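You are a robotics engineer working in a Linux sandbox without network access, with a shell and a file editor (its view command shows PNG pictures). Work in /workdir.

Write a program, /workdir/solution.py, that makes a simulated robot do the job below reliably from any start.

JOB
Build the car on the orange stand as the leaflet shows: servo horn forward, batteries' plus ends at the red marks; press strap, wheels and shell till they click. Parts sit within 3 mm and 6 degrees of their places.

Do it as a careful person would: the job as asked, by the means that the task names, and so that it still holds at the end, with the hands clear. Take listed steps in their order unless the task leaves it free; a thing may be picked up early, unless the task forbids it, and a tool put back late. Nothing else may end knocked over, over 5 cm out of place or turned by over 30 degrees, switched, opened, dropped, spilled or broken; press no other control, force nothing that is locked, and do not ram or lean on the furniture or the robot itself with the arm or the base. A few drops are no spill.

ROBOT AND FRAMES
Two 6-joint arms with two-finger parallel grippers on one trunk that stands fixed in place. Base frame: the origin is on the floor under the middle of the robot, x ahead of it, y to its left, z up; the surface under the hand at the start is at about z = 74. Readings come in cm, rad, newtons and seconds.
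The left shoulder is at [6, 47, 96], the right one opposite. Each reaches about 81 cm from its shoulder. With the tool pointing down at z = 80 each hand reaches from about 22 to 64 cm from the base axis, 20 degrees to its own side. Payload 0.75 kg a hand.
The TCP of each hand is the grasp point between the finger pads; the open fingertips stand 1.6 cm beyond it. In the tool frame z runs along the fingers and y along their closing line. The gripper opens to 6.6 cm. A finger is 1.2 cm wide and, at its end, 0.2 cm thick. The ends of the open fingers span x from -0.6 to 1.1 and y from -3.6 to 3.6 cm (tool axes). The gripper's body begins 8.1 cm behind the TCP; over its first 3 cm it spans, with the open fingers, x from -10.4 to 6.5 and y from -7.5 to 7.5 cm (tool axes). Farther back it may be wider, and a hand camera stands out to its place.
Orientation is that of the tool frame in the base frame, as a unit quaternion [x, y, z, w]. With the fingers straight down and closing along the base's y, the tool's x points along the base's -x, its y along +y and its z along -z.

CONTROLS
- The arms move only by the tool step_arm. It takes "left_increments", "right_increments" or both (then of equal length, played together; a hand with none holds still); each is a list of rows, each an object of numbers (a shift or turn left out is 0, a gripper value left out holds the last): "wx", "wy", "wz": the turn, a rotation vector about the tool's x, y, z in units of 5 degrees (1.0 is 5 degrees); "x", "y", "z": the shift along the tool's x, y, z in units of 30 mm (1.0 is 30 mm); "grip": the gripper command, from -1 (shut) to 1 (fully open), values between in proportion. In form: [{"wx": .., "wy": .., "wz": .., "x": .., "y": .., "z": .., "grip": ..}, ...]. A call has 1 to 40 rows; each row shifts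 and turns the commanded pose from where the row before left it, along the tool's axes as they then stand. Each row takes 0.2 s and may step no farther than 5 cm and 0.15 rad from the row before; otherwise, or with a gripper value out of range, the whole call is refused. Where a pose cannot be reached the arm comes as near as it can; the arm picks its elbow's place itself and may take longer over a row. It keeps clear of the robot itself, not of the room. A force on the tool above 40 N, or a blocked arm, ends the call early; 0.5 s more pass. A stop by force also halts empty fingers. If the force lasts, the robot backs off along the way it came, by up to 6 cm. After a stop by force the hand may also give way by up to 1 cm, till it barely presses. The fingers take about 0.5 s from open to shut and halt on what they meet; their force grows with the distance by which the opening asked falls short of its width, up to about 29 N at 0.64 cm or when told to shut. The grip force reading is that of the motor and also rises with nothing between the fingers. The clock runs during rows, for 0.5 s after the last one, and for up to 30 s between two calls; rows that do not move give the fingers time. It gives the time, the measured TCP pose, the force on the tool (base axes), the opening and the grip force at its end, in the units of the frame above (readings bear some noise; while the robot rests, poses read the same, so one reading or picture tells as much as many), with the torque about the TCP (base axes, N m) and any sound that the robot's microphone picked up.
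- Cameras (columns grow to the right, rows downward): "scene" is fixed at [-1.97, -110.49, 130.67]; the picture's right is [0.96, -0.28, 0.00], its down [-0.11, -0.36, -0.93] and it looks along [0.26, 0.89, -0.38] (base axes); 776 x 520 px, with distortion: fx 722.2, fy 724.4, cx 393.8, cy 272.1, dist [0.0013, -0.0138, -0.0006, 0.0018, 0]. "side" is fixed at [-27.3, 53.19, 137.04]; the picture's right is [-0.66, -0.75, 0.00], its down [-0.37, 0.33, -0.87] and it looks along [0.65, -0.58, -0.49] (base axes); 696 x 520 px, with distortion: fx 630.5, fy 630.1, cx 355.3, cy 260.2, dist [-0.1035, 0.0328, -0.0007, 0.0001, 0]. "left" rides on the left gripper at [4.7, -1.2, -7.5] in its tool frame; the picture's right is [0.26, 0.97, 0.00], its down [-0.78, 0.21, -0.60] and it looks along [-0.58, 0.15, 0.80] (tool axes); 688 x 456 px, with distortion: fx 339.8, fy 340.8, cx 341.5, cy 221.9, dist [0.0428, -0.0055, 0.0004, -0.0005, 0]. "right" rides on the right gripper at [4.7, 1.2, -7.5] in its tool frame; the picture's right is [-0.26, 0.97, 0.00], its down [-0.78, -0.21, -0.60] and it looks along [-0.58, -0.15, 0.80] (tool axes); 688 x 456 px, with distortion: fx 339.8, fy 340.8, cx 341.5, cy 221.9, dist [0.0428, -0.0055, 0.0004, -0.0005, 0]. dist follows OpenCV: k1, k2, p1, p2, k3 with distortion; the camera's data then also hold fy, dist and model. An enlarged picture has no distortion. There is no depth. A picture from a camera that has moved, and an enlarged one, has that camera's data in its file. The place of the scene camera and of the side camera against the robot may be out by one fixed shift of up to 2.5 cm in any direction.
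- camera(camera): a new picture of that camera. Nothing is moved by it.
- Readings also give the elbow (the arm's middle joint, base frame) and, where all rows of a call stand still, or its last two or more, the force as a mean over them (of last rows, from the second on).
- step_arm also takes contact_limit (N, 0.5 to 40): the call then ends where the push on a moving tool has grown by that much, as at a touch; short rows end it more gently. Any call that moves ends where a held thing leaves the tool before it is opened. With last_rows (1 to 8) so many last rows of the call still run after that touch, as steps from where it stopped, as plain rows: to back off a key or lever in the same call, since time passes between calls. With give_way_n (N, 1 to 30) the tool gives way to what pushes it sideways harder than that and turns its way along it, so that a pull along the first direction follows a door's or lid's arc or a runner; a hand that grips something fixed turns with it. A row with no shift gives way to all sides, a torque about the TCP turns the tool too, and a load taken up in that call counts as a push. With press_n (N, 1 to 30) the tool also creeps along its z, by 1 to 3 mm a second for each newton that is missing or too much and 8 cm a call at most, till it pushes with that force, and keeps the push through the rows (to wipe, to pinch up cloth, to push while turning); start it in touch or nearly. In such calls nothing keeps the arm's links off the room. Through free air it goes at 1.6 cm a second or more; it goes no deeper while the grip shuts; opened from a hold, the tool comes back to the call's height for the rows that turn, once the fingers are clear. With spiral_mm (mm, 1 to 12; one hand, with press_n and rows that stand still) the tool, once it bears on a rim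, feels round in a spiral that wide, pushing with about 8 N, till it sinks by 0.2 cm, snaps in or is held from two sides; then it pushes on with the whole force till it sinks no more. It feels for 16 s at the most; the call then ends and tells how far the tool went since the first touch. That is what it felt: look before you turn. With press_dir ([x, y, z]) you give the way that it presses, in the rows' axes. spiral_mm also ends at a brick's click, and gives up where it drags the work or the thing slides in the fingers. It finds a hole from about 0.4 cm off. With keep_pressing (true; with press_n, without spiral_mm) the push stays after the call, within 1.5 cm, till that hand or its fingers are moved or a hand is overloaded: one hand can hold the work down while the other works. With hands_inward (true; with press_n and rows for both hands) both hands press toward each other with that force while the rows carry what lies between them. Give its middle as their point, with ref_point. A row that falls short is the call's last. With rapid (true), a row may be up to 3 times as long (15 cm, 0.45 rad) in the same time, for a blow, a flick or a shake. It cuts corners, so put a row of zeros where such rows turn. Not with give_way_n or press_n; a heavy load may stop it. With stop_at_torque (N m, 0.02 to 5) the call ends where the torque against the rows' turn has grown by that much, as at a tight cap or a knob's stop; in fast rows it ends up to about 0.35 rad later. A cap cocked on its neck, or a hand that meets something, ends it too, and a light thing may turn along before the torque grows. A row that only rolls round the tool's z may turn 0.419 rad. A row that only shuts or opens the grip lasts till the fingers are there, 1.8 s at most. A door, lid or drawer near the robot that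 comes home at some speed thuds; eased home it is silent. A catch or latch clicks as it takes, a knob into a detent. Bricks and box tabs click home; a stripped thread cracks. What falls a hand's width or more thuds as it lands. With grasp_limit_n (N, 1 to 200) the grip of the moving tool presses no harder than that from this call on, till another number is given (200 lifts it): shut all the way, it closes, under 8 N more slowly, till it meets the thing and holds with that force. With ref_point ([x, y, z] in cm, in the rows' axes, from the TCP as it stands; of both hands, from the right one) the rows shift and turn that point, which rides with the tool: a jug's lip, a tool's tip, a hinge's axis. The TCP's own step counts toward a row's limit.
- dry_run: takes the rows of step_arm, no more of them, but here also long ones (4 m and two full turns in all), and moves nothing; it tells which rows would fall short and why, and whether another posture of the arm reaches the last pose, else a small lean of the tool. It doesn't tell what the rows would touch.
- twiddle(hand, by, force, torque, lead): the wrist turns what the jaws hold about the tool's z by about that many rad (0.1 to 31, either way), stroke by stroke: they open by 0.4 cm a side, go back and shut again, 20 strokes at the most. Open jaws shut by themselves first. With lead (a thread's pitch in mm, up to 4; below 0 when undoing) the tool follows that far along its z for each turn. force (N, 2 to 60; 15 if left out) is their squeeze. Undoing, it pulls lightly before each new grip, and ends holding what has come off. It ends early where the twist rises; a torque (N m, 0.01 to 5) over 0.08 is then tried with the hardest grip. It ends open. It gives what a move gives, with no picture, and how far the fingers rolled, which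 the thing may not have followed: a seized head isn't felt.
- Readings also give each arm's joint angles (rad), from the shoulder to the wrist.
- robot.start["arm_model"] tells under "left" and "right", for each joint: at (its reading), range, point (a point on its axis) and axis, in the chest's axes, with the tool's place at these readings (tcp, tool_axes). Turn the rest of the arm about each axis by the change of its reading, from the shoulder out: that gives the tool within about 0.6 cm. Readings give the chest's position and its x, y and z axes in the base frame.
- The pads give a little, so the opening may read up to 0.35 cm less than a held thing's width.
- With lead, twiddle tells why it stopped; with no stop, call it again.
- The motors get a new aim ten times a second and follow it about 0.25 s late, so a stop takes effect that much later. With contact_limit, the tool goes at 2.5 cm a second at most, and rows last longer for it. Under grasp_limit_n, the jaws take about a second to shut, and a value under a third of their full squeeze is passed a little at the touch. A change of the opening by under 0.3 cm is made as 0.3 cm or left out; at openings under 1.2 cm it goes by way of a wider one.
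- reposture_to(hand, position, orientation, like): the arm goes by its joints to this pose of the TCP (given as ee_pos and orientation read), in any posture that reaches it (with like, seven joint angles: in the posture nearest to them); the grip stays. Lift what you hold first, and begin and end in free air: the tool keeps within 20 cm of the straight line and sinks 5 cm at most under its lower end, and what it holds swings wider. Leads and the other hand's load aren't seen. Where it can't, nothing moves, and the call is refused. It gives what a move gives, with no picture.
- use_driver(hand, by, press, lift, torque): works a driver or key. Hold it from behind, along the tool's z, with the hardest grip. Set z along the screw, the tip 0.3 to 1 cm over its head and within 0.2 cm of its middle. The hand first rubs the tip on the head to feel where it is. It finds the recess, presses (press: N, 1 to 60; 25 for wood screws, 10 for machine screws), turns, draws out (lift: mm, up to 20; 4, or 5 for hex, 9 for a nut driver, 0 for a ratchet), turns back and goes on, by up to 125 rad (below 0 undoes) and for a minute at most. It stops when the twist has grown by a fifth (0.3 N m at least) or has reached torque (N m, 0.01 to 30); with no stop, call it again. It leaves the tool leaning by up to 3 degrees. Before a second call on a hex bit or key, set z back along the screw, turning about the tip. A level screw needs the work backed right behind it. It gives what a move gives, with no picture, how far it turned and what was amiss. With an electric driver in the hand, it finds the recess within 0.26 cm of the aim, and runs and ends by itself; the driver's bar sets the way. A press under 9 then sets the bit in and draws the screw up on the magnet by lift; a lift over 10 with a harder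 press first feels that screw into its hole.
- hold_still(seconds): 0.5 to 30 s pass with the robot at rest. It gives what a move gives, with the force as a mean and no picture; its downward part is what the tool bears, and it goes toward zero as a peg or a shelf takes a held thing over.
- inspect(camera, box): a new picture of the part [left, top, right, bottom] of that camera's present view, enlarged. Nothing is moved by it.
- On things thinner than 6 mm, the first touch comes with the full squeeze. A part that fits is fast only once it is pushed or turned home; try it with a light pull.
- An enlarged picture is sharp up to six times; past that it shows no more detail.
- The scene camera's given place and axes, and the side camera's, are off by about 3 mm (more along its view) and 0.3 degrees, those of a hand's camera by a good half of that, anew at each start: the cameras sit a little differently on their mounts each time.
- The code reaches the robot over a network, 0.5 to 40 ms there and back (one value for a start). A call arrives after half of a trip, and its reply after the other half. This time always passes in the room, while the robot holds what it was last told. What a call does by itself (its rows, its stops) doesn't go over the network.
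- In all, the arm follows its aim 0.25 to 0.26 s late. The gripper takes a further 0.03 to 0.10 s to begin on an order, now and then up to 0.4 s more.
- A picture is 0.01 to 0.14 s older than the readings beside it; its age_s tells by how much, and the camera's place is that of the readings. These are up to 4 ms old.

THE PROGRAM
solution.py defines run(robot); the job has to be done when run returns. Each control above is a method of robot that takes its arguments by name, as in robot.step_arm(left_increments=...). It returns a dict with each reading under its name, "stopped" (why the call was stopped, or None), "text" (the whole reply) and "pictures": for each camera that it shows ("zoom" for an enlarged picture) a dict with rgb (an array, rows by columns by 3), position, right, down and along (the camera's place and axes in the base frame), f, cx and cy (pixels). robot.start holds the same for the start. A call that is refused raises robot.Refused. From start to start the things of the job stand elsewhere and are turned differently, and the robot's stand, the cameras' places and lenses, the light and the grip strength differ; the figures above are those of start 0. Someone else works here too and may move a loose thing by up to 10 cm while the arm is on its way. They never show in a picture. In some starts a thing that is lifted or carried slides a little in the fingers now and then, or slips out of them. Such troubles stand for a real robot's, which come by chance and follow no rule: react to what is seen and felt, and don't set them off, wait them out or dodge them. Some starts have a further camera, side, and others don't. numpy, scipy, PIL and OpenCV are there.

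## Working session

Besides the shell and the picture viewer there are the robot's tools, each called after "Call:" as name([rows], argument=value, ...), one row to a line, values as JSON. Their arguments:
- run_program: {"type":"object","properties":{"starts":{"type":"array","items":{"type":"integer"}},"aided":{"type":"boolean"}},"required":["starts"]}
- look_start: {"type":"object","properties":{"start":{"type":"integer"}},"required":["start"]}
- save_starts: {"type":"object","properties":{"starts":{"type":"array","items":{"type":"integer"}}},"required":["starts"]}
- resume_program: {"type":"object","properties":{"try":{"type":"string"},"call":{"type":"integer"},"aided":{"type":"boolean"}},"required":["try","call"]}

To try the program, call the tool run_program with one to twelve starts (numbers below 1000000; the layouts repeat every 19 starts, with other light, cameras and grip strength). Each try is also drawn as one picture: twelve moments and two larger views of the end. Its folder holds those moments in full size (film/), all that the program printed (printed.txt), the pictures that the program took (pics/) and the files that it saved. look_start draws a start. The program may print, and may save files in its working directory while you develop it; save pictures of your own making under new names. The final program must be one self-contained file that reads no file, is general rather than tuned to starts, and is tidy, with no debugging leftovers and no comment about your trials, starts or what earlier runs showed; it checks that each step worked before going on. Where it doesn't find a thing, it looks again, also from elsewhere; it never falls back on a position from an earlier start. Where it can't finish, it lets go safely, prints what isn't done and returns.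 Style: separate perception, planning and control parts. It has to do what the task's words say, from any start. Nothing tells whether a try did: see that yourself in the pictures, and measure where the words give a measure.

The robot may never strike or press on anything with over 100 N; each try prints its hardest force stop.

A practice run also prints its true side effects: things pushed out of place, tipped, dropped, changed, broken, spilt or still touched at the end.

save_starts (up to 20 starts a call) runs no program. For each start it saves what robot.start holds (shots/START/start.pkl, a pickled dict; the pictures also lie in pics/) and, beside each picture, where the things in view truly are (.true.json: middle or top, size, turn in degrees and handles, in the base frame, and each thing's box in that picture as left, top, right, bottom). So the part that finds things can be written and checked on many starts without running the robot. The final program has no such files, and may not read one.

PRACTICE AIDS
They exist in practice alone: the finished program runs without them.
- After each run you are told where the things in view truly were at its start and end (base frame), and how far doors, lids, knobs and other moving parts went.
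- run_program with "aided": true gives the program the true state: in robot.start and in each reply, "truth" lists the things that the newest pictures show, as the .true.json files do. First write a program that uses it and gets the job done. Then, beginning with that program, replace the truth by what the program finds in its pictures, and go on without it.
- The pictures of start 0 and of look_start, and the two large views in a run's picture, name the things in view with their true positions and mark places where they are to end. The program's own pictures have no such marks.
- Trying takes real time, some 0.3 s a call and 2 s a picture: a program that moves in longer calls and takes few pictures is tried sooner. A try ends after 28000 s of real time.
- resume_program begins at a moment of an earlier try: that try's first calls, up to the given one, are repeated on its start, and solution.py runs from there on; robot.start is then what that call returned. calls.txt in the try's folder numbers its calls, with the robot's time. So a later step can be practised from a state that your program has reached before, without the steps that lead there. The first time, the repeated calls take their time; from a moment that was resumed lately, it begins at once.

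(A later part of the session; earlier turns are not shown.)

View /workdir/dev/m_scene.png

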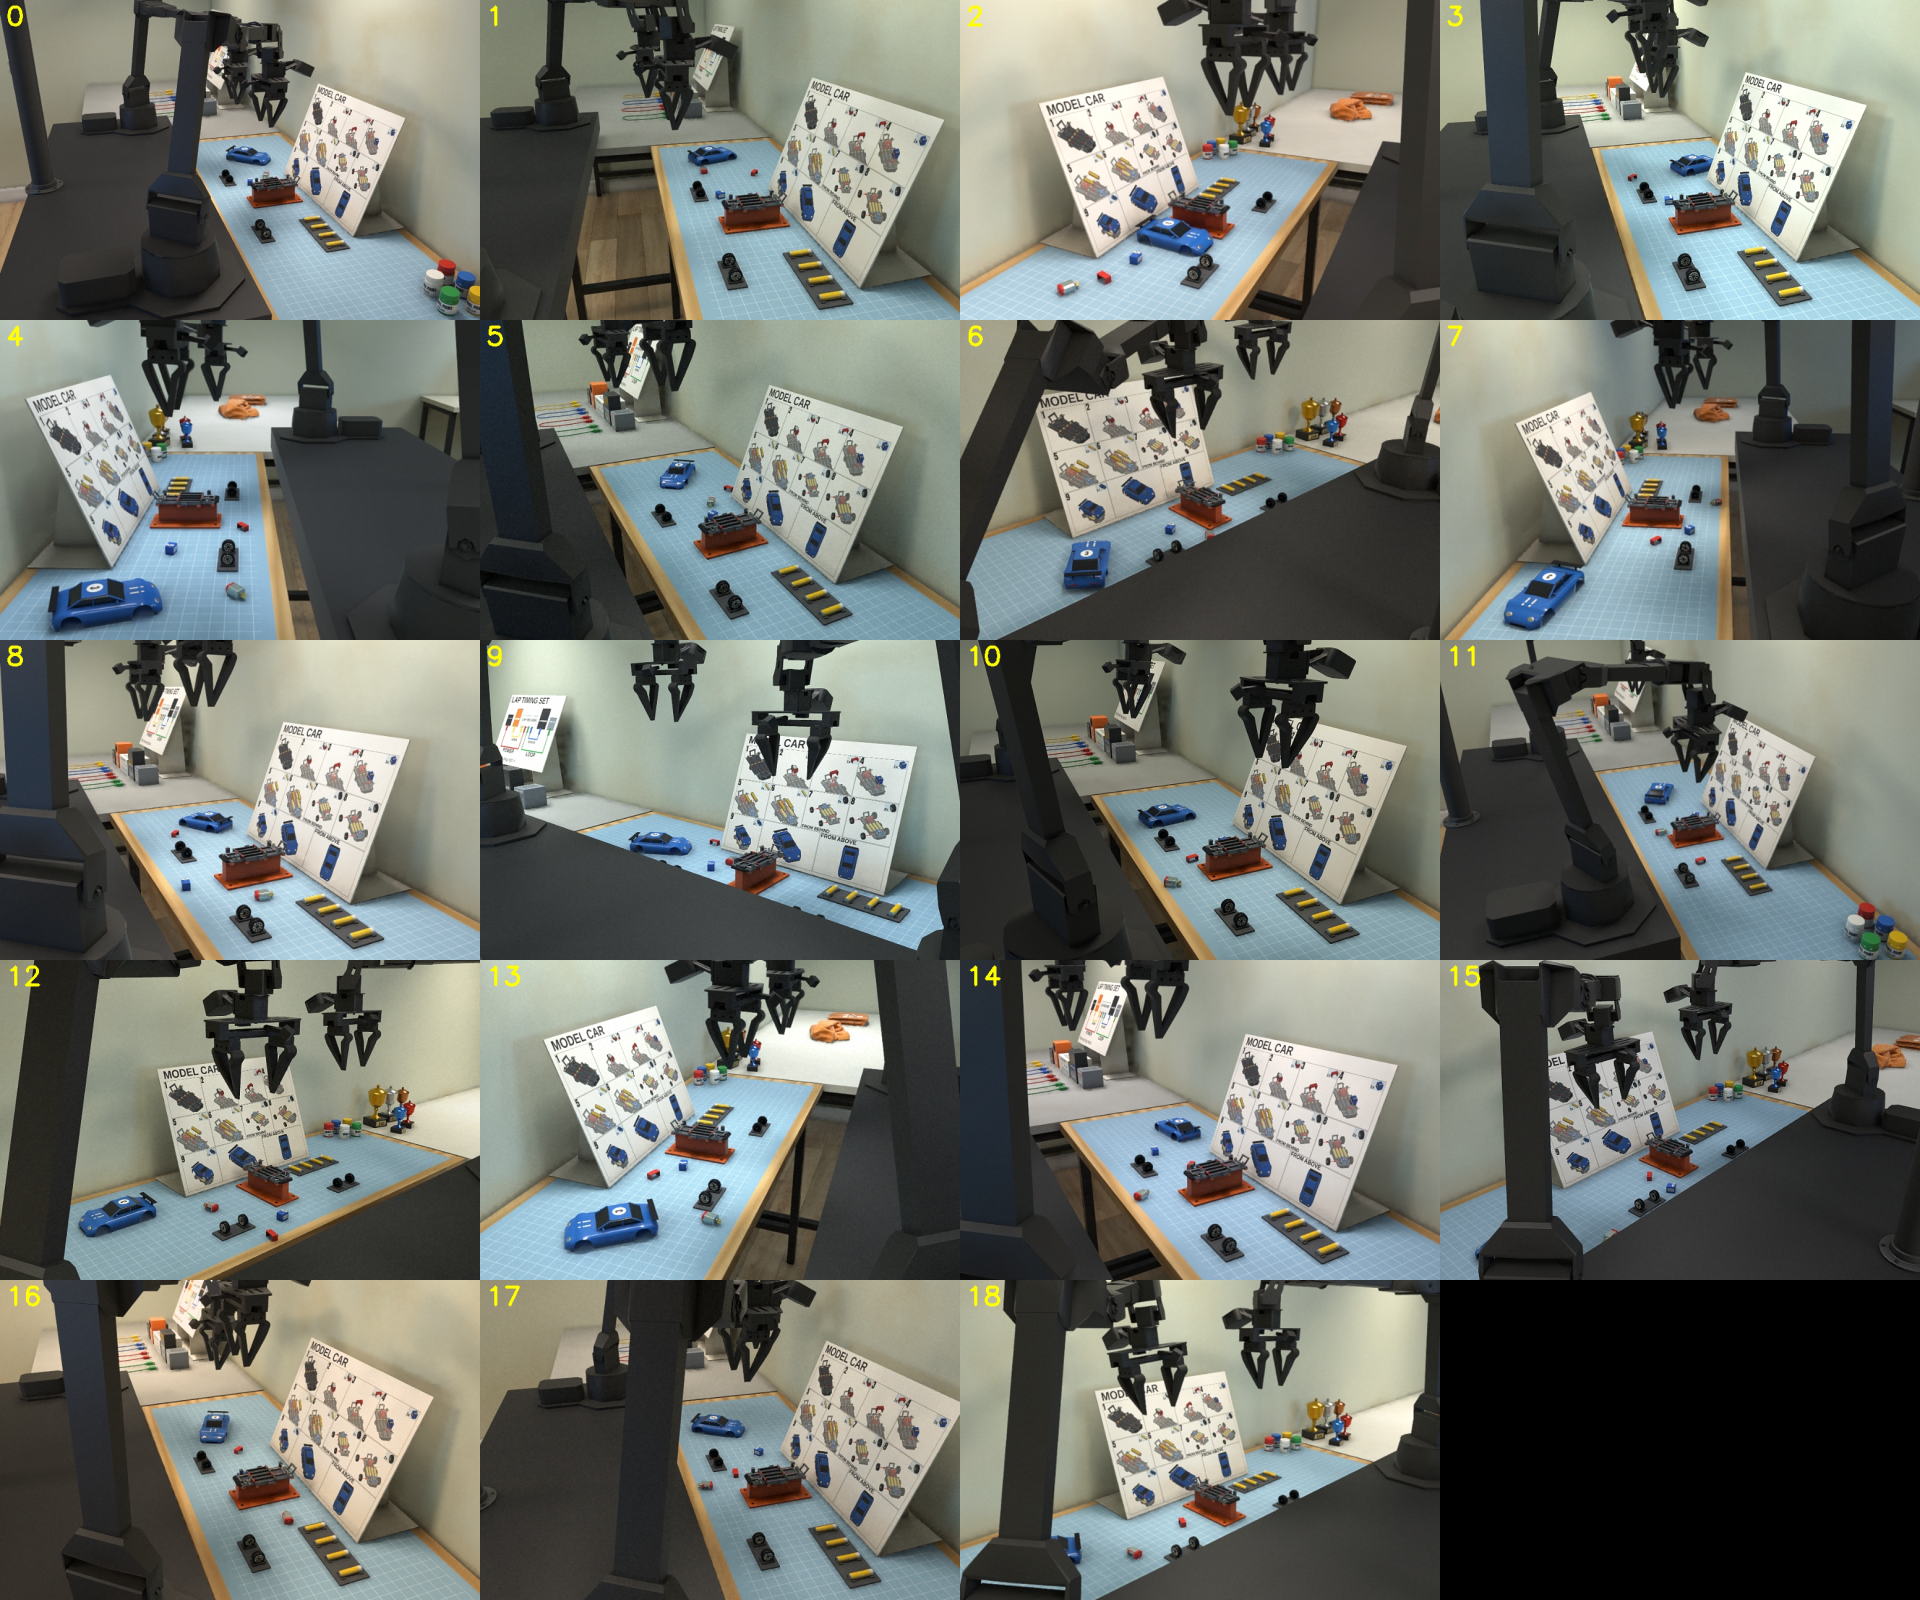

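View /workdir/dev/m_right.png

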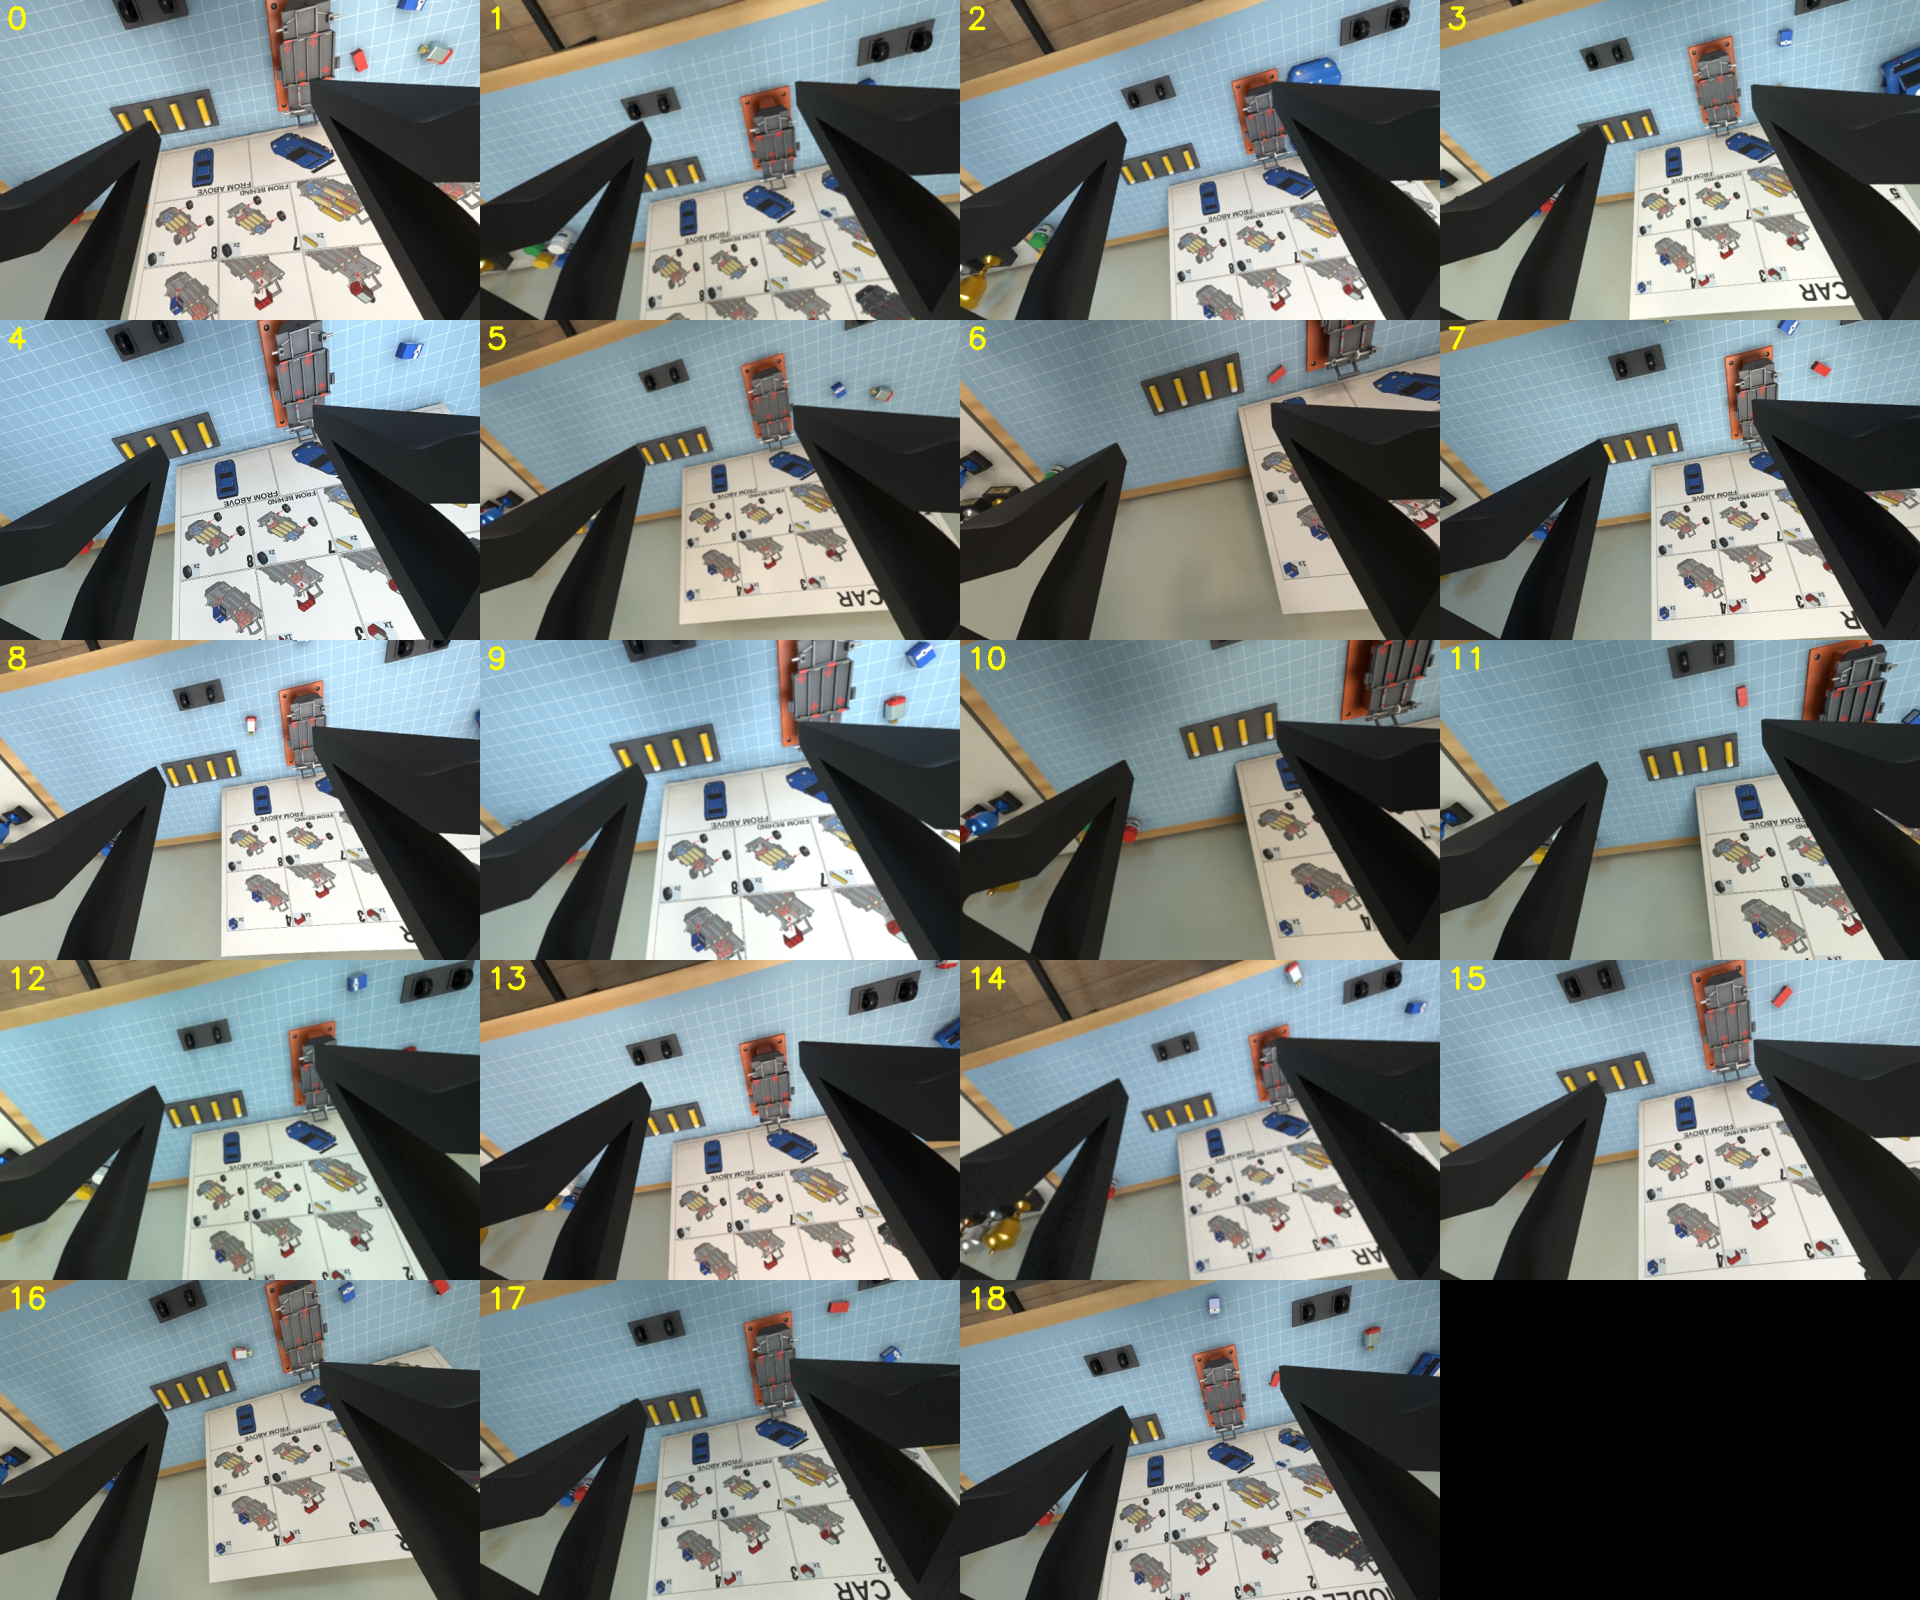

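```bash
cd /workdir && cat > solution.py <<'E'
import numpy as np, os, time
def run(robot):
    print(os.getcwd(), os.listdir('.'))
    print([a for a in dir(robot) if not a.startswith('_')])
    print(robot.start.get('truth'))
    def z(cam, box):
        t=time.time()
        r=robot.inspect(camera=cam, box=box)
        print(cam, box, {k:(v if k!='pictures' else {c:{a:(b if a!='rgb' else b.shape) for a,b in p.items()} for c,p in v.items()}) for k,v in r.items() if k!='truth'}, time.time()-t)
    z('scene',[380,100,700,430])
    z('scene',[430,130,560,260])
    z('scene',[530,160,660,290])
    z('scene',[420,220,550,350])
    z('scene',[500,250,630,380])
    z('right',[200,100,600,456])
    z('right',[330,60,500,240])
    z('side',[200,100,500,400])
E
```

```text
(no output)
```

Call:
run_program(starts=[3], aided=true)

```text
start 3: the program ran to its end; ended at 0 s after 8 calls; force stops 0; side effects: none; picture: runs/002_start3/film.png
truly, at the start (base frame, cm): club motor middle [42.9, 0.6, 74.8], turned -5.0 degrees; steering servo middle [33.8, 1.3, 74.9], turned -98.0 degrees; race battery middle [43.5, -24.6, 74.9], turned 90.0 degrees; race battery middle [43.5, -28.8, 74.9], turned 90.0 degrees; race battery middle [43.5, -33.0, 74.9], turned 90.0 degrees; race battery middle [43.5, -37.2, 74.9], turned 90.0 degrees; motor strap middle [28.1, 18.6, 74.6], turned 37.0 degrees; race wheel middle [29.5, -24.7, 75.6], turned 0.0 degrees; race wheel middle [29.5, -29.3, 75.6], turned 0.0 degrees; race wheel middle [29.5, 9.3, 75.6], turned 180.0 degrees; race wheel middle [29.5, 4.7, 75.6], turned 180.0 degrees; blue body shell middle [47.8, 21.5, 75.9], turned -73.0 degrees; model car leaflet middle [55.8, -8.1, 88.3], turned -87.0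 degrees
truly, at the end (base frame, cm): club motor middle [42.9, 0.6, 74.8], turned -5.0 degrees; steering servo middle [33.8, 1.3, 74.9], turned -98.0 degrees; race battery middle [43.5, -24.6, 74.9], turned 90.0 degrees; race battery middle [43.5, -28.8, 74.9], turned 90.0 degrees; race battery middle [43.5, -33.0, 74.9], turned 90.0 degrees; race battery middle [43.5, -37.2, 74.9], turned 90.0 degrees; motor strap middle [28.1, 18.6, 74.6], turned 37.0 degrees; race wheel middle [29.5, -24.7, 75.6], turned 0.0 degrees; race wheel middle [29.5, -29.3, 75.6], turned 0.0 degrees; race wheel middle [29.5, 9.3, 75.6], turned 180.0 degrees; race wheel middle [29.5, 4.7, 75.6], turned 180.0 degrees; blue body shell middle [47.8, 21.5, 75.9], turned -73.0 degrees; model car leaflet middle [55.8, -8.1, 88.3], turned -87.0 degrees
), 'right': array([ 0.9533, -0.3021,  0.    ]), 'down': array([-0.1085, -0.3422, -0.9333]), 'along': array([ 0.282 ,  0.8897, -0.359 ]), 'f': 2617.1, 'cx': -417.7, 'cy': 447.6, 'age_s': 0.05, 'rgb': (519, 776, 3)}}} 0.4608275890350342
scene [420, 220, 550, 350] {'stopped': None, 'text': '4.01 times; it has an f, cx and cy of its own', '4.01 times; it has an f, cx and cy of its own': '', 'pictures': {'zoom': {'position': array([ 11.47, -83.37, 118.38]), 'right': array([ 0.9533, -0.3021,  0.    ]), 'down': array([-0.1085, -0.3422, -0.9333]), 'along': array([ 0.282 ,  0.8897, -0.359 ]), 'f': 2617.1, 'cx': 22.6, 'cy': 208.0, 'age_s': 0.037, 'rgb': (519, 776, 3)}}} 0.5245330333709717
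scene [500, 250, 630, 380] {'stopped': None, 'text': '4.01 times; it has an f, cx and cy of its own', '4.01 times; it has an f, cx and cy of its own': '', 'pictures': {'zoom': {'position': array([ 11.47, -83.37, 118.38]), 'right': array([ 0.9533, -0.3021,  0.    ]), 'down': array([-0.1085, -0.3422, -0.9333]), 'along': array([ 0.282 ,  0.8897, -0.359 ]), 'f': 2615.4, 'cx': -297.1, 'cy': 88.2, 'age_s': 0.047, 'rgb': (519, 776, 3)}}} 0.5046496391296387
right [200, 100, 600, 456] {'stopped': None, 'text': '1.29 times; it has an f, cx and cy of its own', '1.29 times; it has an f, cx and cy of its own': '', 'pictures': {'zoom': {'position': array([ 21.59, -11.28, 116.19]), 'right': array([ 0.2547,  0.967 , -0.0089]), 'down': array([ 0.7791, -0.1997,  0.5943]), 'along': array([ 0.5729, -0.1583, -0.8042]), 'f': 439.6, 'cx': 271.0, 'cy': 156.1, 'age_s': 0.052, 'rgb': (452, 688, 3)}}} 0.4303562641143799
right [330, 60, 500, 240] {'stopped': None, 'text': '2.54 times; it has an f, cx and cy of its own', '2.54 times; it has an f, cx and cy of its own': '', 'pictures': {'zoom': {'position': array([ 21.59, -11.28, 116.19]), 'right': array([ 0.2547,  0.967 , -0.0089]), 'down': array([ 0.7791, -0.1997,  0.5943]), 'along': array([ 0.5729, -0.1583, -0.8042]), 'f': 863.0, 'cx': 158.8, 'cy': 406.3, 'age_s': 0.028, 'rgb': (452, 688, 3)}}} 0.41030073165893555
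side [200, 100, 500, 400] {'stopped': None, 'text': '1.70 times; it has an f, cx and cy of its own', '1.70 times; it has an f, cx and cy of its own': '', 'pictures': {'zoom': {'position': array([ -6.02,  38.71, 156.3 ]), 'right': array([-0.8018, -0.5976,  0.    ]), 'down': array([-0.4557,  0.6115, -0.6468]), 'along': array([ 0.3865, -0.5186, -0.7627]), 'f': 983.0, 'cx': 357.2, 'cy': 276.1, 'age_s': 0.032, 'rgb': (517, 696, 3)}}} 0.5419137477874756
```

```bash
cd /workdir && ls -R runs | head -60; head -c 3000 runs/002_start3/printed.txt; cat runs/002_start3/calls.txt
```

```text
runs:
002_start3

runs/002_start3:
calls.txt
film
film.png
pics
printed.txt
solution.py

runs/002_start3/film:
00_0s.png
01_0s.png
02_0s.png
03_0s.png
04_0s.png
05_0s.png
06_0s.png
07_0s.png
08_0s.png
09_0s.png
10_0s.png
11_0s.png

runs/002_start3/pics:
000_left.json
000_left.png
000_right.json
000_right.png
000_scene.json
000_scene.png
000_side.json
000_side.png
001_zoom.json
001_zoom.png
002_zoom.json
002_zoom.png
003_zoom.json
003_zoom.png
004_zoom.json
004_zoom.png
005_zoom.json
005_zoom.png
006_zoom.json
006_zoom.png
007_zoom.json
007_zoom.png
008_zoom.json
008_zoom.png
/workdir/runs/002_start3 ['.link', 'solution.py', 'printed.txt', 'pics']
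['Refused', 'start']
[{'name': 'club motor', 'centre': [42.9, 0.6, 74.8], 'size': [3.2, 2.0, 1.5], 'yaw': -5.0, 'tilt': 0, 'foot_top_z': [74.0, 75.5]}, {'name': 'steering servo', 'centre': [33.8, 1.3, 74.9], 'size': [1.6, 2.0, 1.9], 'yaw': -98.0, 'tilt': 0, 'foot_top_z': [74.0, 75.9]}, {'name': 'race battery', 'centre': [43.5, -24.6, 74.9], 'size': [1.0, 1.0, 4.4], 'yaw': 90.0, 'tilt': 90, 'foot_top_z': [74.3, 75.5]}, {'name': 'race battery', 'centre': [43.5, -28.8, 74.9], 'size': [1.0, 1.0, 4.4], 'yaw': 90.0, 'tilt': 90, 'foot_top_z': [74.3, 75.5]}, {'name': 'race battery', 'centre': [43.5, -33.0, 74.9], 'size': [1.0, 1.0, 4.4], 'yaw': 90.0, 'tilt': 90, 'foot_top_z': [74.3, 75.5]}, {'name': 'race battery', 'centre': [43.5, -37.2, 74.9], 'size': [1.0, 1.0, 4.4], 'yaw': 90.0, 'tilt': 90, 'foot_top_z': [74.3, 75.5]}, {'name': 'motor strap', 'centre': [28.1, 18.6, 74.6], 'size': [2.5, 1.2, 1.3], 'yaw': 37.0, 'tilt': 0, 'foot_top_z': [74.0, 75.3]}, {'name': 'race wheel', 'centre': [29.5, -24.7, 75.6], 'size': [2.5, 2.5, 1.0], 'yaw': 0.0, 'tilt': 90, 'foot_top_z': [74.4, 76.9]}, {'name': 'race wheel', 'centre': [29.5, -29.3, 75.6], 'size': [2.5, 2.5, 1.0], 'yaw': 0.0, 'tilt': 90, 'foot_top_z': [74.4, 76.9]}, {'name': 'race wheel', 'centre': [29.5, 9.3, 75.6], 'size': [2.5, 2.5, 1.0], 'yaw': 180.0, 'tilt': 90, 'foot_top_z': [74.4, 76.9]}, {'name': 'race wheel', 'centre': [29.5, 4.7, 75.6], 'size': [2.5, 2.5, 1.0], 'yaw': 180.0, 'tilt': 90, 'foot_top_z': [74.4, 76.9]}, {'name': 'blue body shell', 'centre': [47.8, 21.5, 75.9], 'size': [7.5, 15.0, 3.8], 'yaw': -73.0, 'tilt': 0, 'foot_top_z': [74.0, 77.8]}, {'name': 'model car leaflet', 'centre': [55.8, -8.1, 88.3], 'size': [42.0, 14.5, 28.7], 'yaw': -87.0, 'tilt': 0, 'foot_top_z': [74.0, 102.7]}]
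scene [380, 100, 700, 430] {'stopped': None, 'text': '1.58 times; it has an f, cx and cy of its own', '1.58 times; it has an f, cx and cy of its own': '', 'pictures': {'zoom': {'position': array([ 11.47, -83.37, 118.38]), 'right': array([ 0.9533, -0.3021,  0.    ]), 'down': array([-0.1085, -0.3422, -0.9333]), 'along': array([ 0.282 ,  0.8897, -0.359 ]), 'f': 1030.0, 'cx': 157.5, 'cy': 270.7, 'age_s': 0.054, 'rgb': (519, 776, 3)}}} 0.7768526077270508
scene [430, 130, 560, 260] {'stopped': None, 'text': '4.01 times; it has an f, cx and cy of its own', '4.01 times; it has an f, cx and cy of its own': '', 'pictures': {'zoom': {'position': array([ 11.47, -83.37, 118.38]), 'right': array([ 0.9533, -0.3021,  0.    ]), 'down': array([-0.1085, -0.3422, -0.9333]), 'along': array([ 0.282 ,  0.8897, -0.359 ]), 'f': 2617.1, 'cx': -17.3, 'cy': 567.8, 'age_s': 0.03, 'rgb': (519, 776, 3)}}} 0.49997401237487793
scene [530, 160, 660, 290] {'stopped': None, 'text': '4.01 times; it has an f, cx and cy of its own', '4.01 times; it has an f, cx and cy of its own': '', 'pictures': {'zoom': {'position': array([ 11.47, -83.37, 118.38]), 'right': array([ 0.9533, -0.31 0.1 s inspect
2 0.1 s inspect
3 0.1 s inspect
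4 0.1 s inspect
5 0.1 s inspect
6 0.1 s inspect
7 0.1 s inspect
8 0.1 s inspect
```

View /workdir/runs/002_start3/film.png

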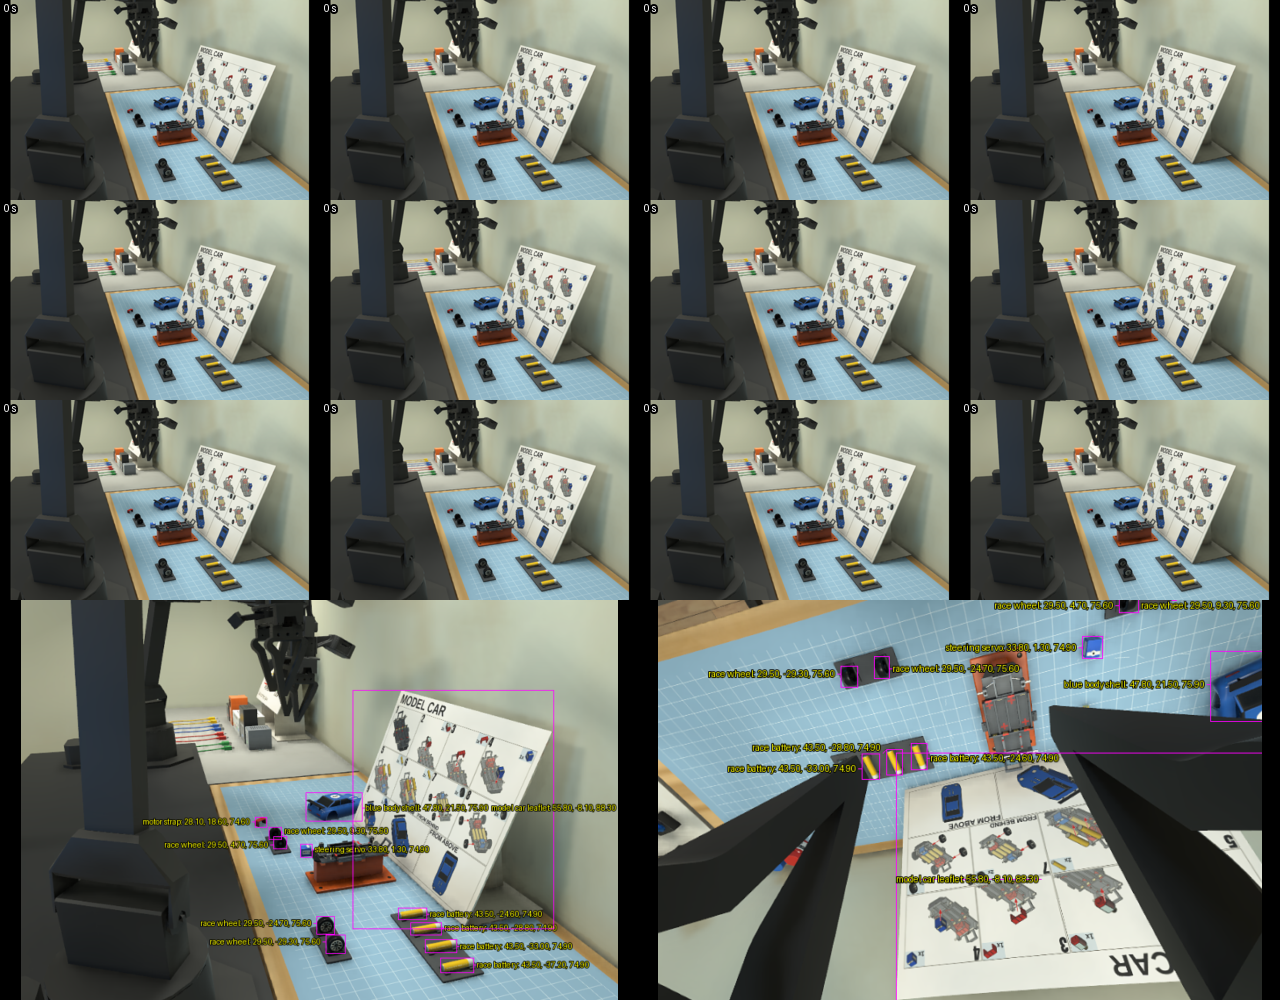

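View /workdir/runs/002_start3/pics/006_zoom.png

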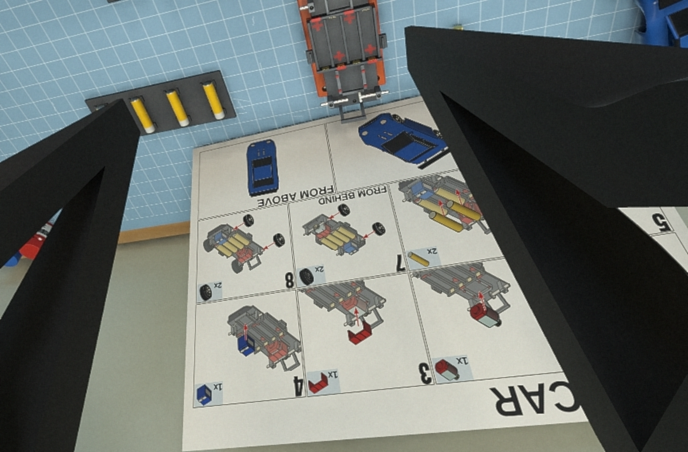

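View /workdir/runs/002_start3/pics/007_zoom.png

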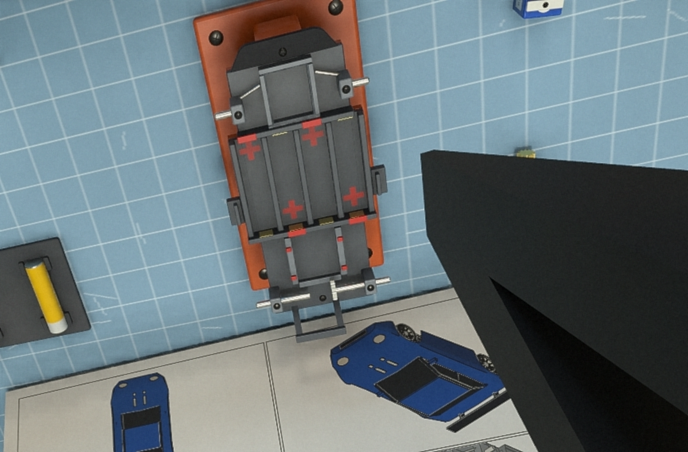

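```bash
cd /workdir && cat > dev/base.py <<'E'
import numpy as np, time, pickle
from scipy.spatial.transform import Rotation as Rot
def rv(v): return Rot.from_rotvec(v).as_matrix()
def lg(R): return Rot.from_matrix(R).as_rotvec()
DOWN=np.diag([-1.,1,-1])
def ori(yaw=0,lean=0,roll=0):
    # yaw about base z; lean: fingers toward the tool's -x side
    return rv([0,0,np.radians(yaw)])@rv([np.radians(roll),0,0])@rv([0,-np.radians(lean),0])@DOWN
class Arm:
    def __init__(s,robot,side):
        s.r=robot;s.side=side;s.read(robot.start);s.cp=s.p.copy();s.cR=s.R.copy();s.grip=1
    def read(s,r):
        s.last=r
        s.p=np.array(r[s.side+'_ee_pos']);s.R=Rot.from_quat(r[s.side+'_orientation']).as_matrix()
        s.f=np.array(r[s.side+'_force']);s.w=r[s.side+'_grip_width'];s.q=np.array(r[s.side+'_joint angles'])
    def rows(s,p,R,step=2.0,ang=0.12):
        d=np.array(p)-s.cp;w=lg(s.cR.T@R)
        n=max(1,int(np.ceil(max(np.linalg.norm(d)/step,np.linalg.norm(w)/ang))))
        out=[];Rc=s.cR
        for i in range(n):
            t=Rc.T@d/n/3;ww=np.degrees(w/n)/5
            out.append(dict(x=t[0],y=t[1],z=t[2],wx=ww[0],wy=ww[1],wz=ww[2]))
            Rc=Rc@rv(w/n)
        return [{k:float(v) for k,v in o.items()} for o in out]
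    def go(s,p,R=None,step=2.0,ang=0.12,rest=2,**kw):
        if R is None:R=s.cR
        rows=s.rows(p,R,step,ang)+[{'x':0.0}]*rest
        while rows:
            t=time.time()
            r=s.r.step_arm(**{s.side+'_increments':rows[:40]},**kw);rows=rows[40:]
            s.dt=time.time()-t
            s.read(r)
            if r['stopped']: print('STOP',r['stopped']);break
        s.cp=np.array(p,float);s.cR=R
        return r
    def setgrip(s,g,**kw):
        r=s.r.step_arm(**{s.side+'_increments':[{'grip':g}]},**kw);s.read(r);return r
    def show(s,tag=''):
        print(tag,'t',s.last['t'],'cmd',np.round(s.cp,2),'err',np.round(s.p-s.cp,2),'rot',np.round(np.degrees(lg(s.R@s.cR.T)),2),'f',s.f,'w',s.w,'q',s.q,'dt %.1f'%s.dt)
def camofs(side):
    sg=1 if side=='right' else -1
    return np.array([4.7,1.2*sg,-7.5])
def proj(pic,P):
    d=np.atleast_2d(P)-pic['position'];x=d@pic['right']/(d@pic['along']);y=d@pic['down']/(d@pic['along'])
    return np.c_[x*pic['f']+pic['cx'],y*pic.get('fy',pic['f'])+pic['cy']]
def zoom(robot,cam,pic,P,k):
    h,w=pic['rgb'].shape[:2];u=proj(pic,P)[0]
    a,b=w/k/2,h/k/2
    u[0]=np.clip(u[0],a,w-a);u[1]=np.clip(u[1],b,h-b)
    return robot.inspect(camera=cam,box=[int(u[0]-a),int(u[1]-b),int(u[0]+a),int(u[1]+b)])['pictures']['zoom']
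E
cat > solution.py <<'E'
import sys; sys.path.insert(0,'/workdir/dev')
from base import *
def run(robot):
    R=Arm(robot,'right');L=Arm(robot,'left')
    r=L.go([25,30,105],ori(0,0));L.show()
    print(r['text'], r.keys(), r['pictures'].keys())
    for i in range(3):
        L.go(L.cp);L.show('still')
    # leaflet of start 3: middle y -8.1
    for y in (7,-3,-13,-23):
        for z,lean in ((101,25),(93,25)):
            R.go([36,y-3,z],ori(0,lean));R.show()
            pic=robot.camera(camera='right')['pictures']['right']
            x=48.7+(z-74)*0.4
            zz=z-8
            zoom(robot,'right',pic,[48.7+(zz-74)*0.4,y,zz],2.2)
E
```

```text
(no output)
```

Call:
run_program(starts=[3], aided=true)

```text
start 3: the program ran to its end; ended at 24 s after 28 calls; force stops 0; side effects: none; picture: runs/003_start3/film.png
truly, at the start (base frame, cm): club motor middle [42.9, 0.6, 74.8], turned -5.0 degrees; steering servo middle [33.8, 1.3, 74.9], turned -98.0 degrees; race battery middle [43.5, -24.6, 74.9], turned 90.0 degrees; race battery middle [43.5, -28.8, 74.9], turned 90.0 degrees; race battery middle [43.5, -33.0, 74.9], turned 90.0 degrees; race battery middle [43.5, -37.2, 74.9], turned 90.0 degrees; motor strap middle [28.1, 18.6, 74.6], turned 37.0 degrees; race wheel middle [29.5, -24.7, 75.6], turned 0.0 degrees; race wheel middle [29.5, -29.3, 75.6], turned 0.0 degrees; race wheel middle [29.5, 9.3, 75.6], turned 180.0 degrees; race wheel middle [29.5, 4.7, 75.6], turned 180.0 degrees; blue body shell middle [47.8, 21.5, 75.9], turned -73.0 degrees; model car leaflet middle [55.8, -8.1, 88.3], turned -87.0 degrees
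truly, at the end (base frame, cm): club motor middle [42.9, 0.6, 74.8], turned -5.0 degrees; steering servo middle [33.8, 1.3, 74.9], turned -98.0 degrees; race battery middle [43.5, -24.6, 74.9], turned 90.0 degrees; race battery middle [43.5, -28.8, 74.9], turned 90.0 degrees; race battery middle [43.5, -33.0, 74.9], turned 90.0 degrees; race battery middle [43.5, -37.2, 74.9], turned 90.0 degrees; motor strap middle [28.1, 18.6, 74.6], turned 37.0 degrees; race wheel middle [29.5, -24.7, 75.6], turned 0.0 degrees; race wheel middle [29.5, -29.3, 75.6], turned 0.0 degrees; race wheel middle [29.5, 9.3, 75.6], turned 180.0 degrees; race wheel middle [29.5, 4.7, 75.6], turned 180.0 degrees; blue body shell middle [47.8, 21.5, 75.9], turned -73.0 degrees; model car leaflet middle [55.8, -8.1, 88.3], turned -87.0 degrees; white paint pot middle [53.8, -57.8, 76.2], turned -87.0 degrees; red paint pot middle [58.5, -55.5, 76.2], turned -110.0 degrees; green paint pot middle [53.0, -63.0, 76.2], turned -85.0 degrees
0.002, 1.707, 1.04]
right_elbow: [11.21, -37.98, 124.82]
left joints allow a turn about the tool's z of: [3.665, -2.269]
chest position: [-0.0, -0.0, 96.01]
chest axes: [[1.0, 0.0, 0.0], [0.0, 1.0, 0.0], [0.0, 0.0, 1.0]] dict_keys(['stopped', 'text', 't', 'left_ee_pos', 'left_orientation', 'left_force', 'left_mean force', 'left_wrist_torque', 'left_grip_width', 'left_gripper_force', 'left_joint angles', 'left_elbow', 'right_ee_pos', 'right_orientation', 'right_force', 'right_mean force', 'right_wrist_torque', 'right_grip_width', 'right_gripper_force', 'right_joint angles', 'right_elbow', "left joints allow a turn about the tool's z of", 'chest position', 'chest axes', 'truth', 'pictures']) dict_keys([])
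still t 4.5 cmd [ 25.  30. 105.] err [ 0.02 -0.33 -0.1 ] rot [-0.34  0.    0.11] f [ 6.9 -8.   2.5] w 6.6 q [ 0.735 -0.337  0.     1.955  0.003  1.522  0.737] dt 0.2
still t 5.6 cmd [ 25.  30. 105.] err [ 0.01 -0.32 -0.11] rot [-0.34  0.    0.11] f [ 6.3 -7.5  1.9] w 6.6 q [ 0.735 -0.337  0.     1.955  0.003  1.522  0.735] dt 0.2
still t 6.7 cmd [ 25.  30. 105.] err [ 0.01 -0.31 -0.13] rot [-0.23  0.11  0.11] f [ 6.2 -7.   2.6] w 6.6 q [ 0.735 -0.337  0.     1.955  0.003  1.522  0.735] dt 0.5
 t 9.8 cmd [ 36.   4. 101.] err [ 0.13 -0.24  0.14] rot [-0.04  0.04 -0.36] f [ -9.6 -25.8  -8. ] w 6.6 q [ 1.168  0.834  0.     0.483 -0.4    1.641  1.107] dt 0.6
 t 11.5 cmd [36.  4. 93.] err [ 0.06 -0.14 -1.62] rot [-1.86  0.76 -0.06] f [ 9.9 23.7  0.9] w 6.6 q [ 1.169  0.82   0.     0.836 -0.408  1.358  1.223] dt 0.4
 t 13.9 cmd [ 36.  -6. 101.] err [-0.04  0.19 -1.38] rot [-1.55  0.63  0.13] f [ 8.2 17.5  1.5] w 6.6 q [ 1.091  0.401  0.     1.285 -0.401  1.295  1.162] dt 0.4
 t 15.6 cmd [36. -6. 93.] err [-0.09  0.21  0.94] rot [ 0.39 -0.18 -0.15] f [1.  1.3 5.6] w 6.6 q [ 1.091  0.421  0.     1.454 -0.436  1.089  1.262] dt 0.4
 t 17.9 cmd [ 36. -16. 101.] err [ 0.    0.29 -0.9 ] rot [-0.63  0.51  0.21] f [ 8.  13.4 -0.8] w 6.6 q [ 0.967  0.105  0.     1.7   -0.393  1.124  1.093] dt 0.5
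 t 19.7 cmd [ 36. -16.  93.] err [-0.08  0.01  0.76] rot [ 0.67 -0.29  0.15] f [-0.2  1.8  6.3] w 6.6 q [ 0.963  0.152  0.     1.866 -0.454  0.904  1.206] dt 0.3
 t 22.0 cmd [ 36. -26. 101.] err [-0.11  0.37 -0.43] rot [-0.14  0.51  0.09] f [ 9.  10.4 -0.3] w 6.6 q [ 0.78  -0.15   0.     1.984 -0.349  1.023  0.916] dt 0.4
 t 23.7 cmd [ 36. -26.  93.] err [-0.17 -0.05  0.64] rot [ 0.67 -0.43  0.15] f [-0.7  0.8  6.9] w 6.6 q [ 0.773 -0.08   0.     2.162 -0.429  0.771  1.04 ] dt 0.3
```

```bash
cd /workdir && head -c 2500 runs/003_start3/printed.txt; ls runs/003_start3/pics; cat > dev/sheet.py <<'E'
import sys,cv2,numpy as np,glob
# sheet.py out cols scale rot files...
out,cols,sc,rot=sys.argv[1],int(sys.argv[2]),float(sys.argv[3]),int(sys.argv[4])
fs=[]
for a in sys.argv[5:]: fs+=sorted(glob.glob(a))
ims=[]
for f in fs:
    im=cv2.imread(f)
    if rot: im=im[::-1,::-1].copy()
    im=cv2.resize(im,(int(688*sc),int(456*sc)),interpolation=cv2.INTER_AREA)
    cv2.putText(im,f.split('/')[-1][:-4],(4,16),0,0.55,(0,255,255),2)
    ims.append(im)
while len(ims)%cols: ims.append(ims[0]*0)
cv2.imwrite(out,np.vstack([np.hstack(ims[i:i+cols]) for i in range(0,len(ims),cols)]))
E
python3 dev/sheet.py dev/s.png 3 0.9 1 'runs/003_start3/pics/*zoom.png'
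```

```text
 t 3.4 cmd [ 25.  30. 105.] err [ 0.04 -0.36 -0.09] rot [-0.34  0.    0.11] f [ 7.2 -7.6  3.1] w 6.6 q [ 0.737 -0.335  0.     1.953  0.003  1.52   0.737] dt 0.7
t: 3.4
left_ee_pos: [25.04, 29.64, 104.91]
left_orientation: [-0.001, 1.0, -0.003, 0.0]
left_force: [7.2, -7.6, 3.1]
left_mean force: [7.18, -8.08, 2.74]
left_wrist_torque: [-0.26, -0.32, -0.02]
left_grip_width: 6.6
left_gripper_force: 0.0
left_joint angles: [0.737, -0.335, 0.0, 1.953, 0.003, 1.52, 0.737]
left_elbow: [2.81, 49.91, 126.31]
right_ee_pos: [26.19, -12.53, 108.6]
right_orientation: [0.0, 1.0, -0.004, -0.001]
right_force: [1.3, 1.2, 1.0]
right_mean force: [1.17, 1.22, 1.46]
right_wrist_torque: [0.0, 0.08, 0.02]
right_grip_width: 6.6
right_gripper_force: 0.0
right_joint angles: [1.042, 0.15, 0.0, 1.293, -0.002, 1.707, 1.04]
right_elbow: [11.21, -37.98, 124.82]
left joints allow a turn about the tool's z of: [3.665, -2.269]
chest position: [-0.0, -0.0, 96.01]
chest axes: [[1.0, 0.0, 0.0], [0.0, 1.0, 0.0], [0.0, 0.0, 1.0]] dict_keys(['stopped', 'text', 't', 'left_ee_pos', 'left_orientation', 'left_force', 'left_mean force', 'left_wrist_torque', 'left_grip_width', 'left_gripper_force', 'left_joint angles', 'left_elbow', 'right_ee_pos', 'right_orientation', 'right_force', 'right_mean force', 'right_wrist_torque', 'right_grip_width', 'right_gripper_force', 'right_joint angles', 'right_elbow', "left joints allow a turn about the tool's z of", 'chest position', 'chest axes', 'truth', 'pictures']) dict_keys([])
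still t 4.5 cmd [ 25.  30. 105.] err [ 0.02 -0.33 -0.1 ] rot [-0.34  0.    0.11] f [ 6.9 -8.   2.5] w 6.6 q [ 0.735 -0.337  0.     1.955  0.003  1.522  0.737] dt 0.2
still t 5.6 cmd [ 25.  30. 105.] err [ 0.01 -0.32 -0.11] rot [-0.34  0.    0.11] f [ 6.3 -7.5  1.9] w 6.6 q [ 0.735 -0.337  0.     1.955  0.003  1.522  0.735] dt 0.2
still t 6.7 cmd [ 25.  30. 105.] err [ 0.01 -0.31 -0.13] rot [-0.23  0.11  0.11] f [ 6.2 -7.   2.6] w 6.6 q [ 0.735 -0.337  0.     1.955  0.003  1.522  0.735] dt 0.5
 t 9.8 cmd [ 36.   4. 101.] err [ 0.13 -0.24  0.14] rot [-0.04  0.04 -0.36] f [ -9.6 -25.8  -8. ] w 6.6 q [ 1.168  0.834  0.     0.483 -0.4    1.641  1.107] dt 0.6
 t 11.5 cmd [36.  4. 93.] err [ 0.06 -0.14 -1.62] rot [-1.86  0.76 -0.06] f [ 9.9 23.7  0.9] w 6.6 q [ 1.169  0.82   0.     0.836 -0.408  1.358  1.223] dt 0.4
 t 13.9 cmd [ 36.  -6. 101.] err [-0.04  0.19 -1.38] rot [-1.55  0.63  0.13] f [ 8.2 17.5  1.5] w 6.6 q [ 1.091  0.401  0.     1.285 -0.401  1.295  1.162] dt 0.4
 t 15.6 cmd [36. -6. 000_left.json
000_left.png
000_right.json
000_right.png
000_scene.json
000_scene.png
000_side.json
000_side.png
007_right.json
007_right.png
008_zoom.json
008_zoom.png
011_right.json
011_right.png
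012_zoom.json
012_zoom.png
014_right.json
014_right.png
015_zoom.json
015_zoom.png
017_right.json
017_right.png
018_zoom.json
018_zoom.png
021_right.json
021_right.png
022_zoom.json
022_zoom.png
024_right.json
024_right.png
025_zoom.json
025_zoom.png
027_right.json
027_right.png
028_zoom.json
028_zoom.png
031_right.json
031_right.png
032_zoom.json
032_zoom.png
```

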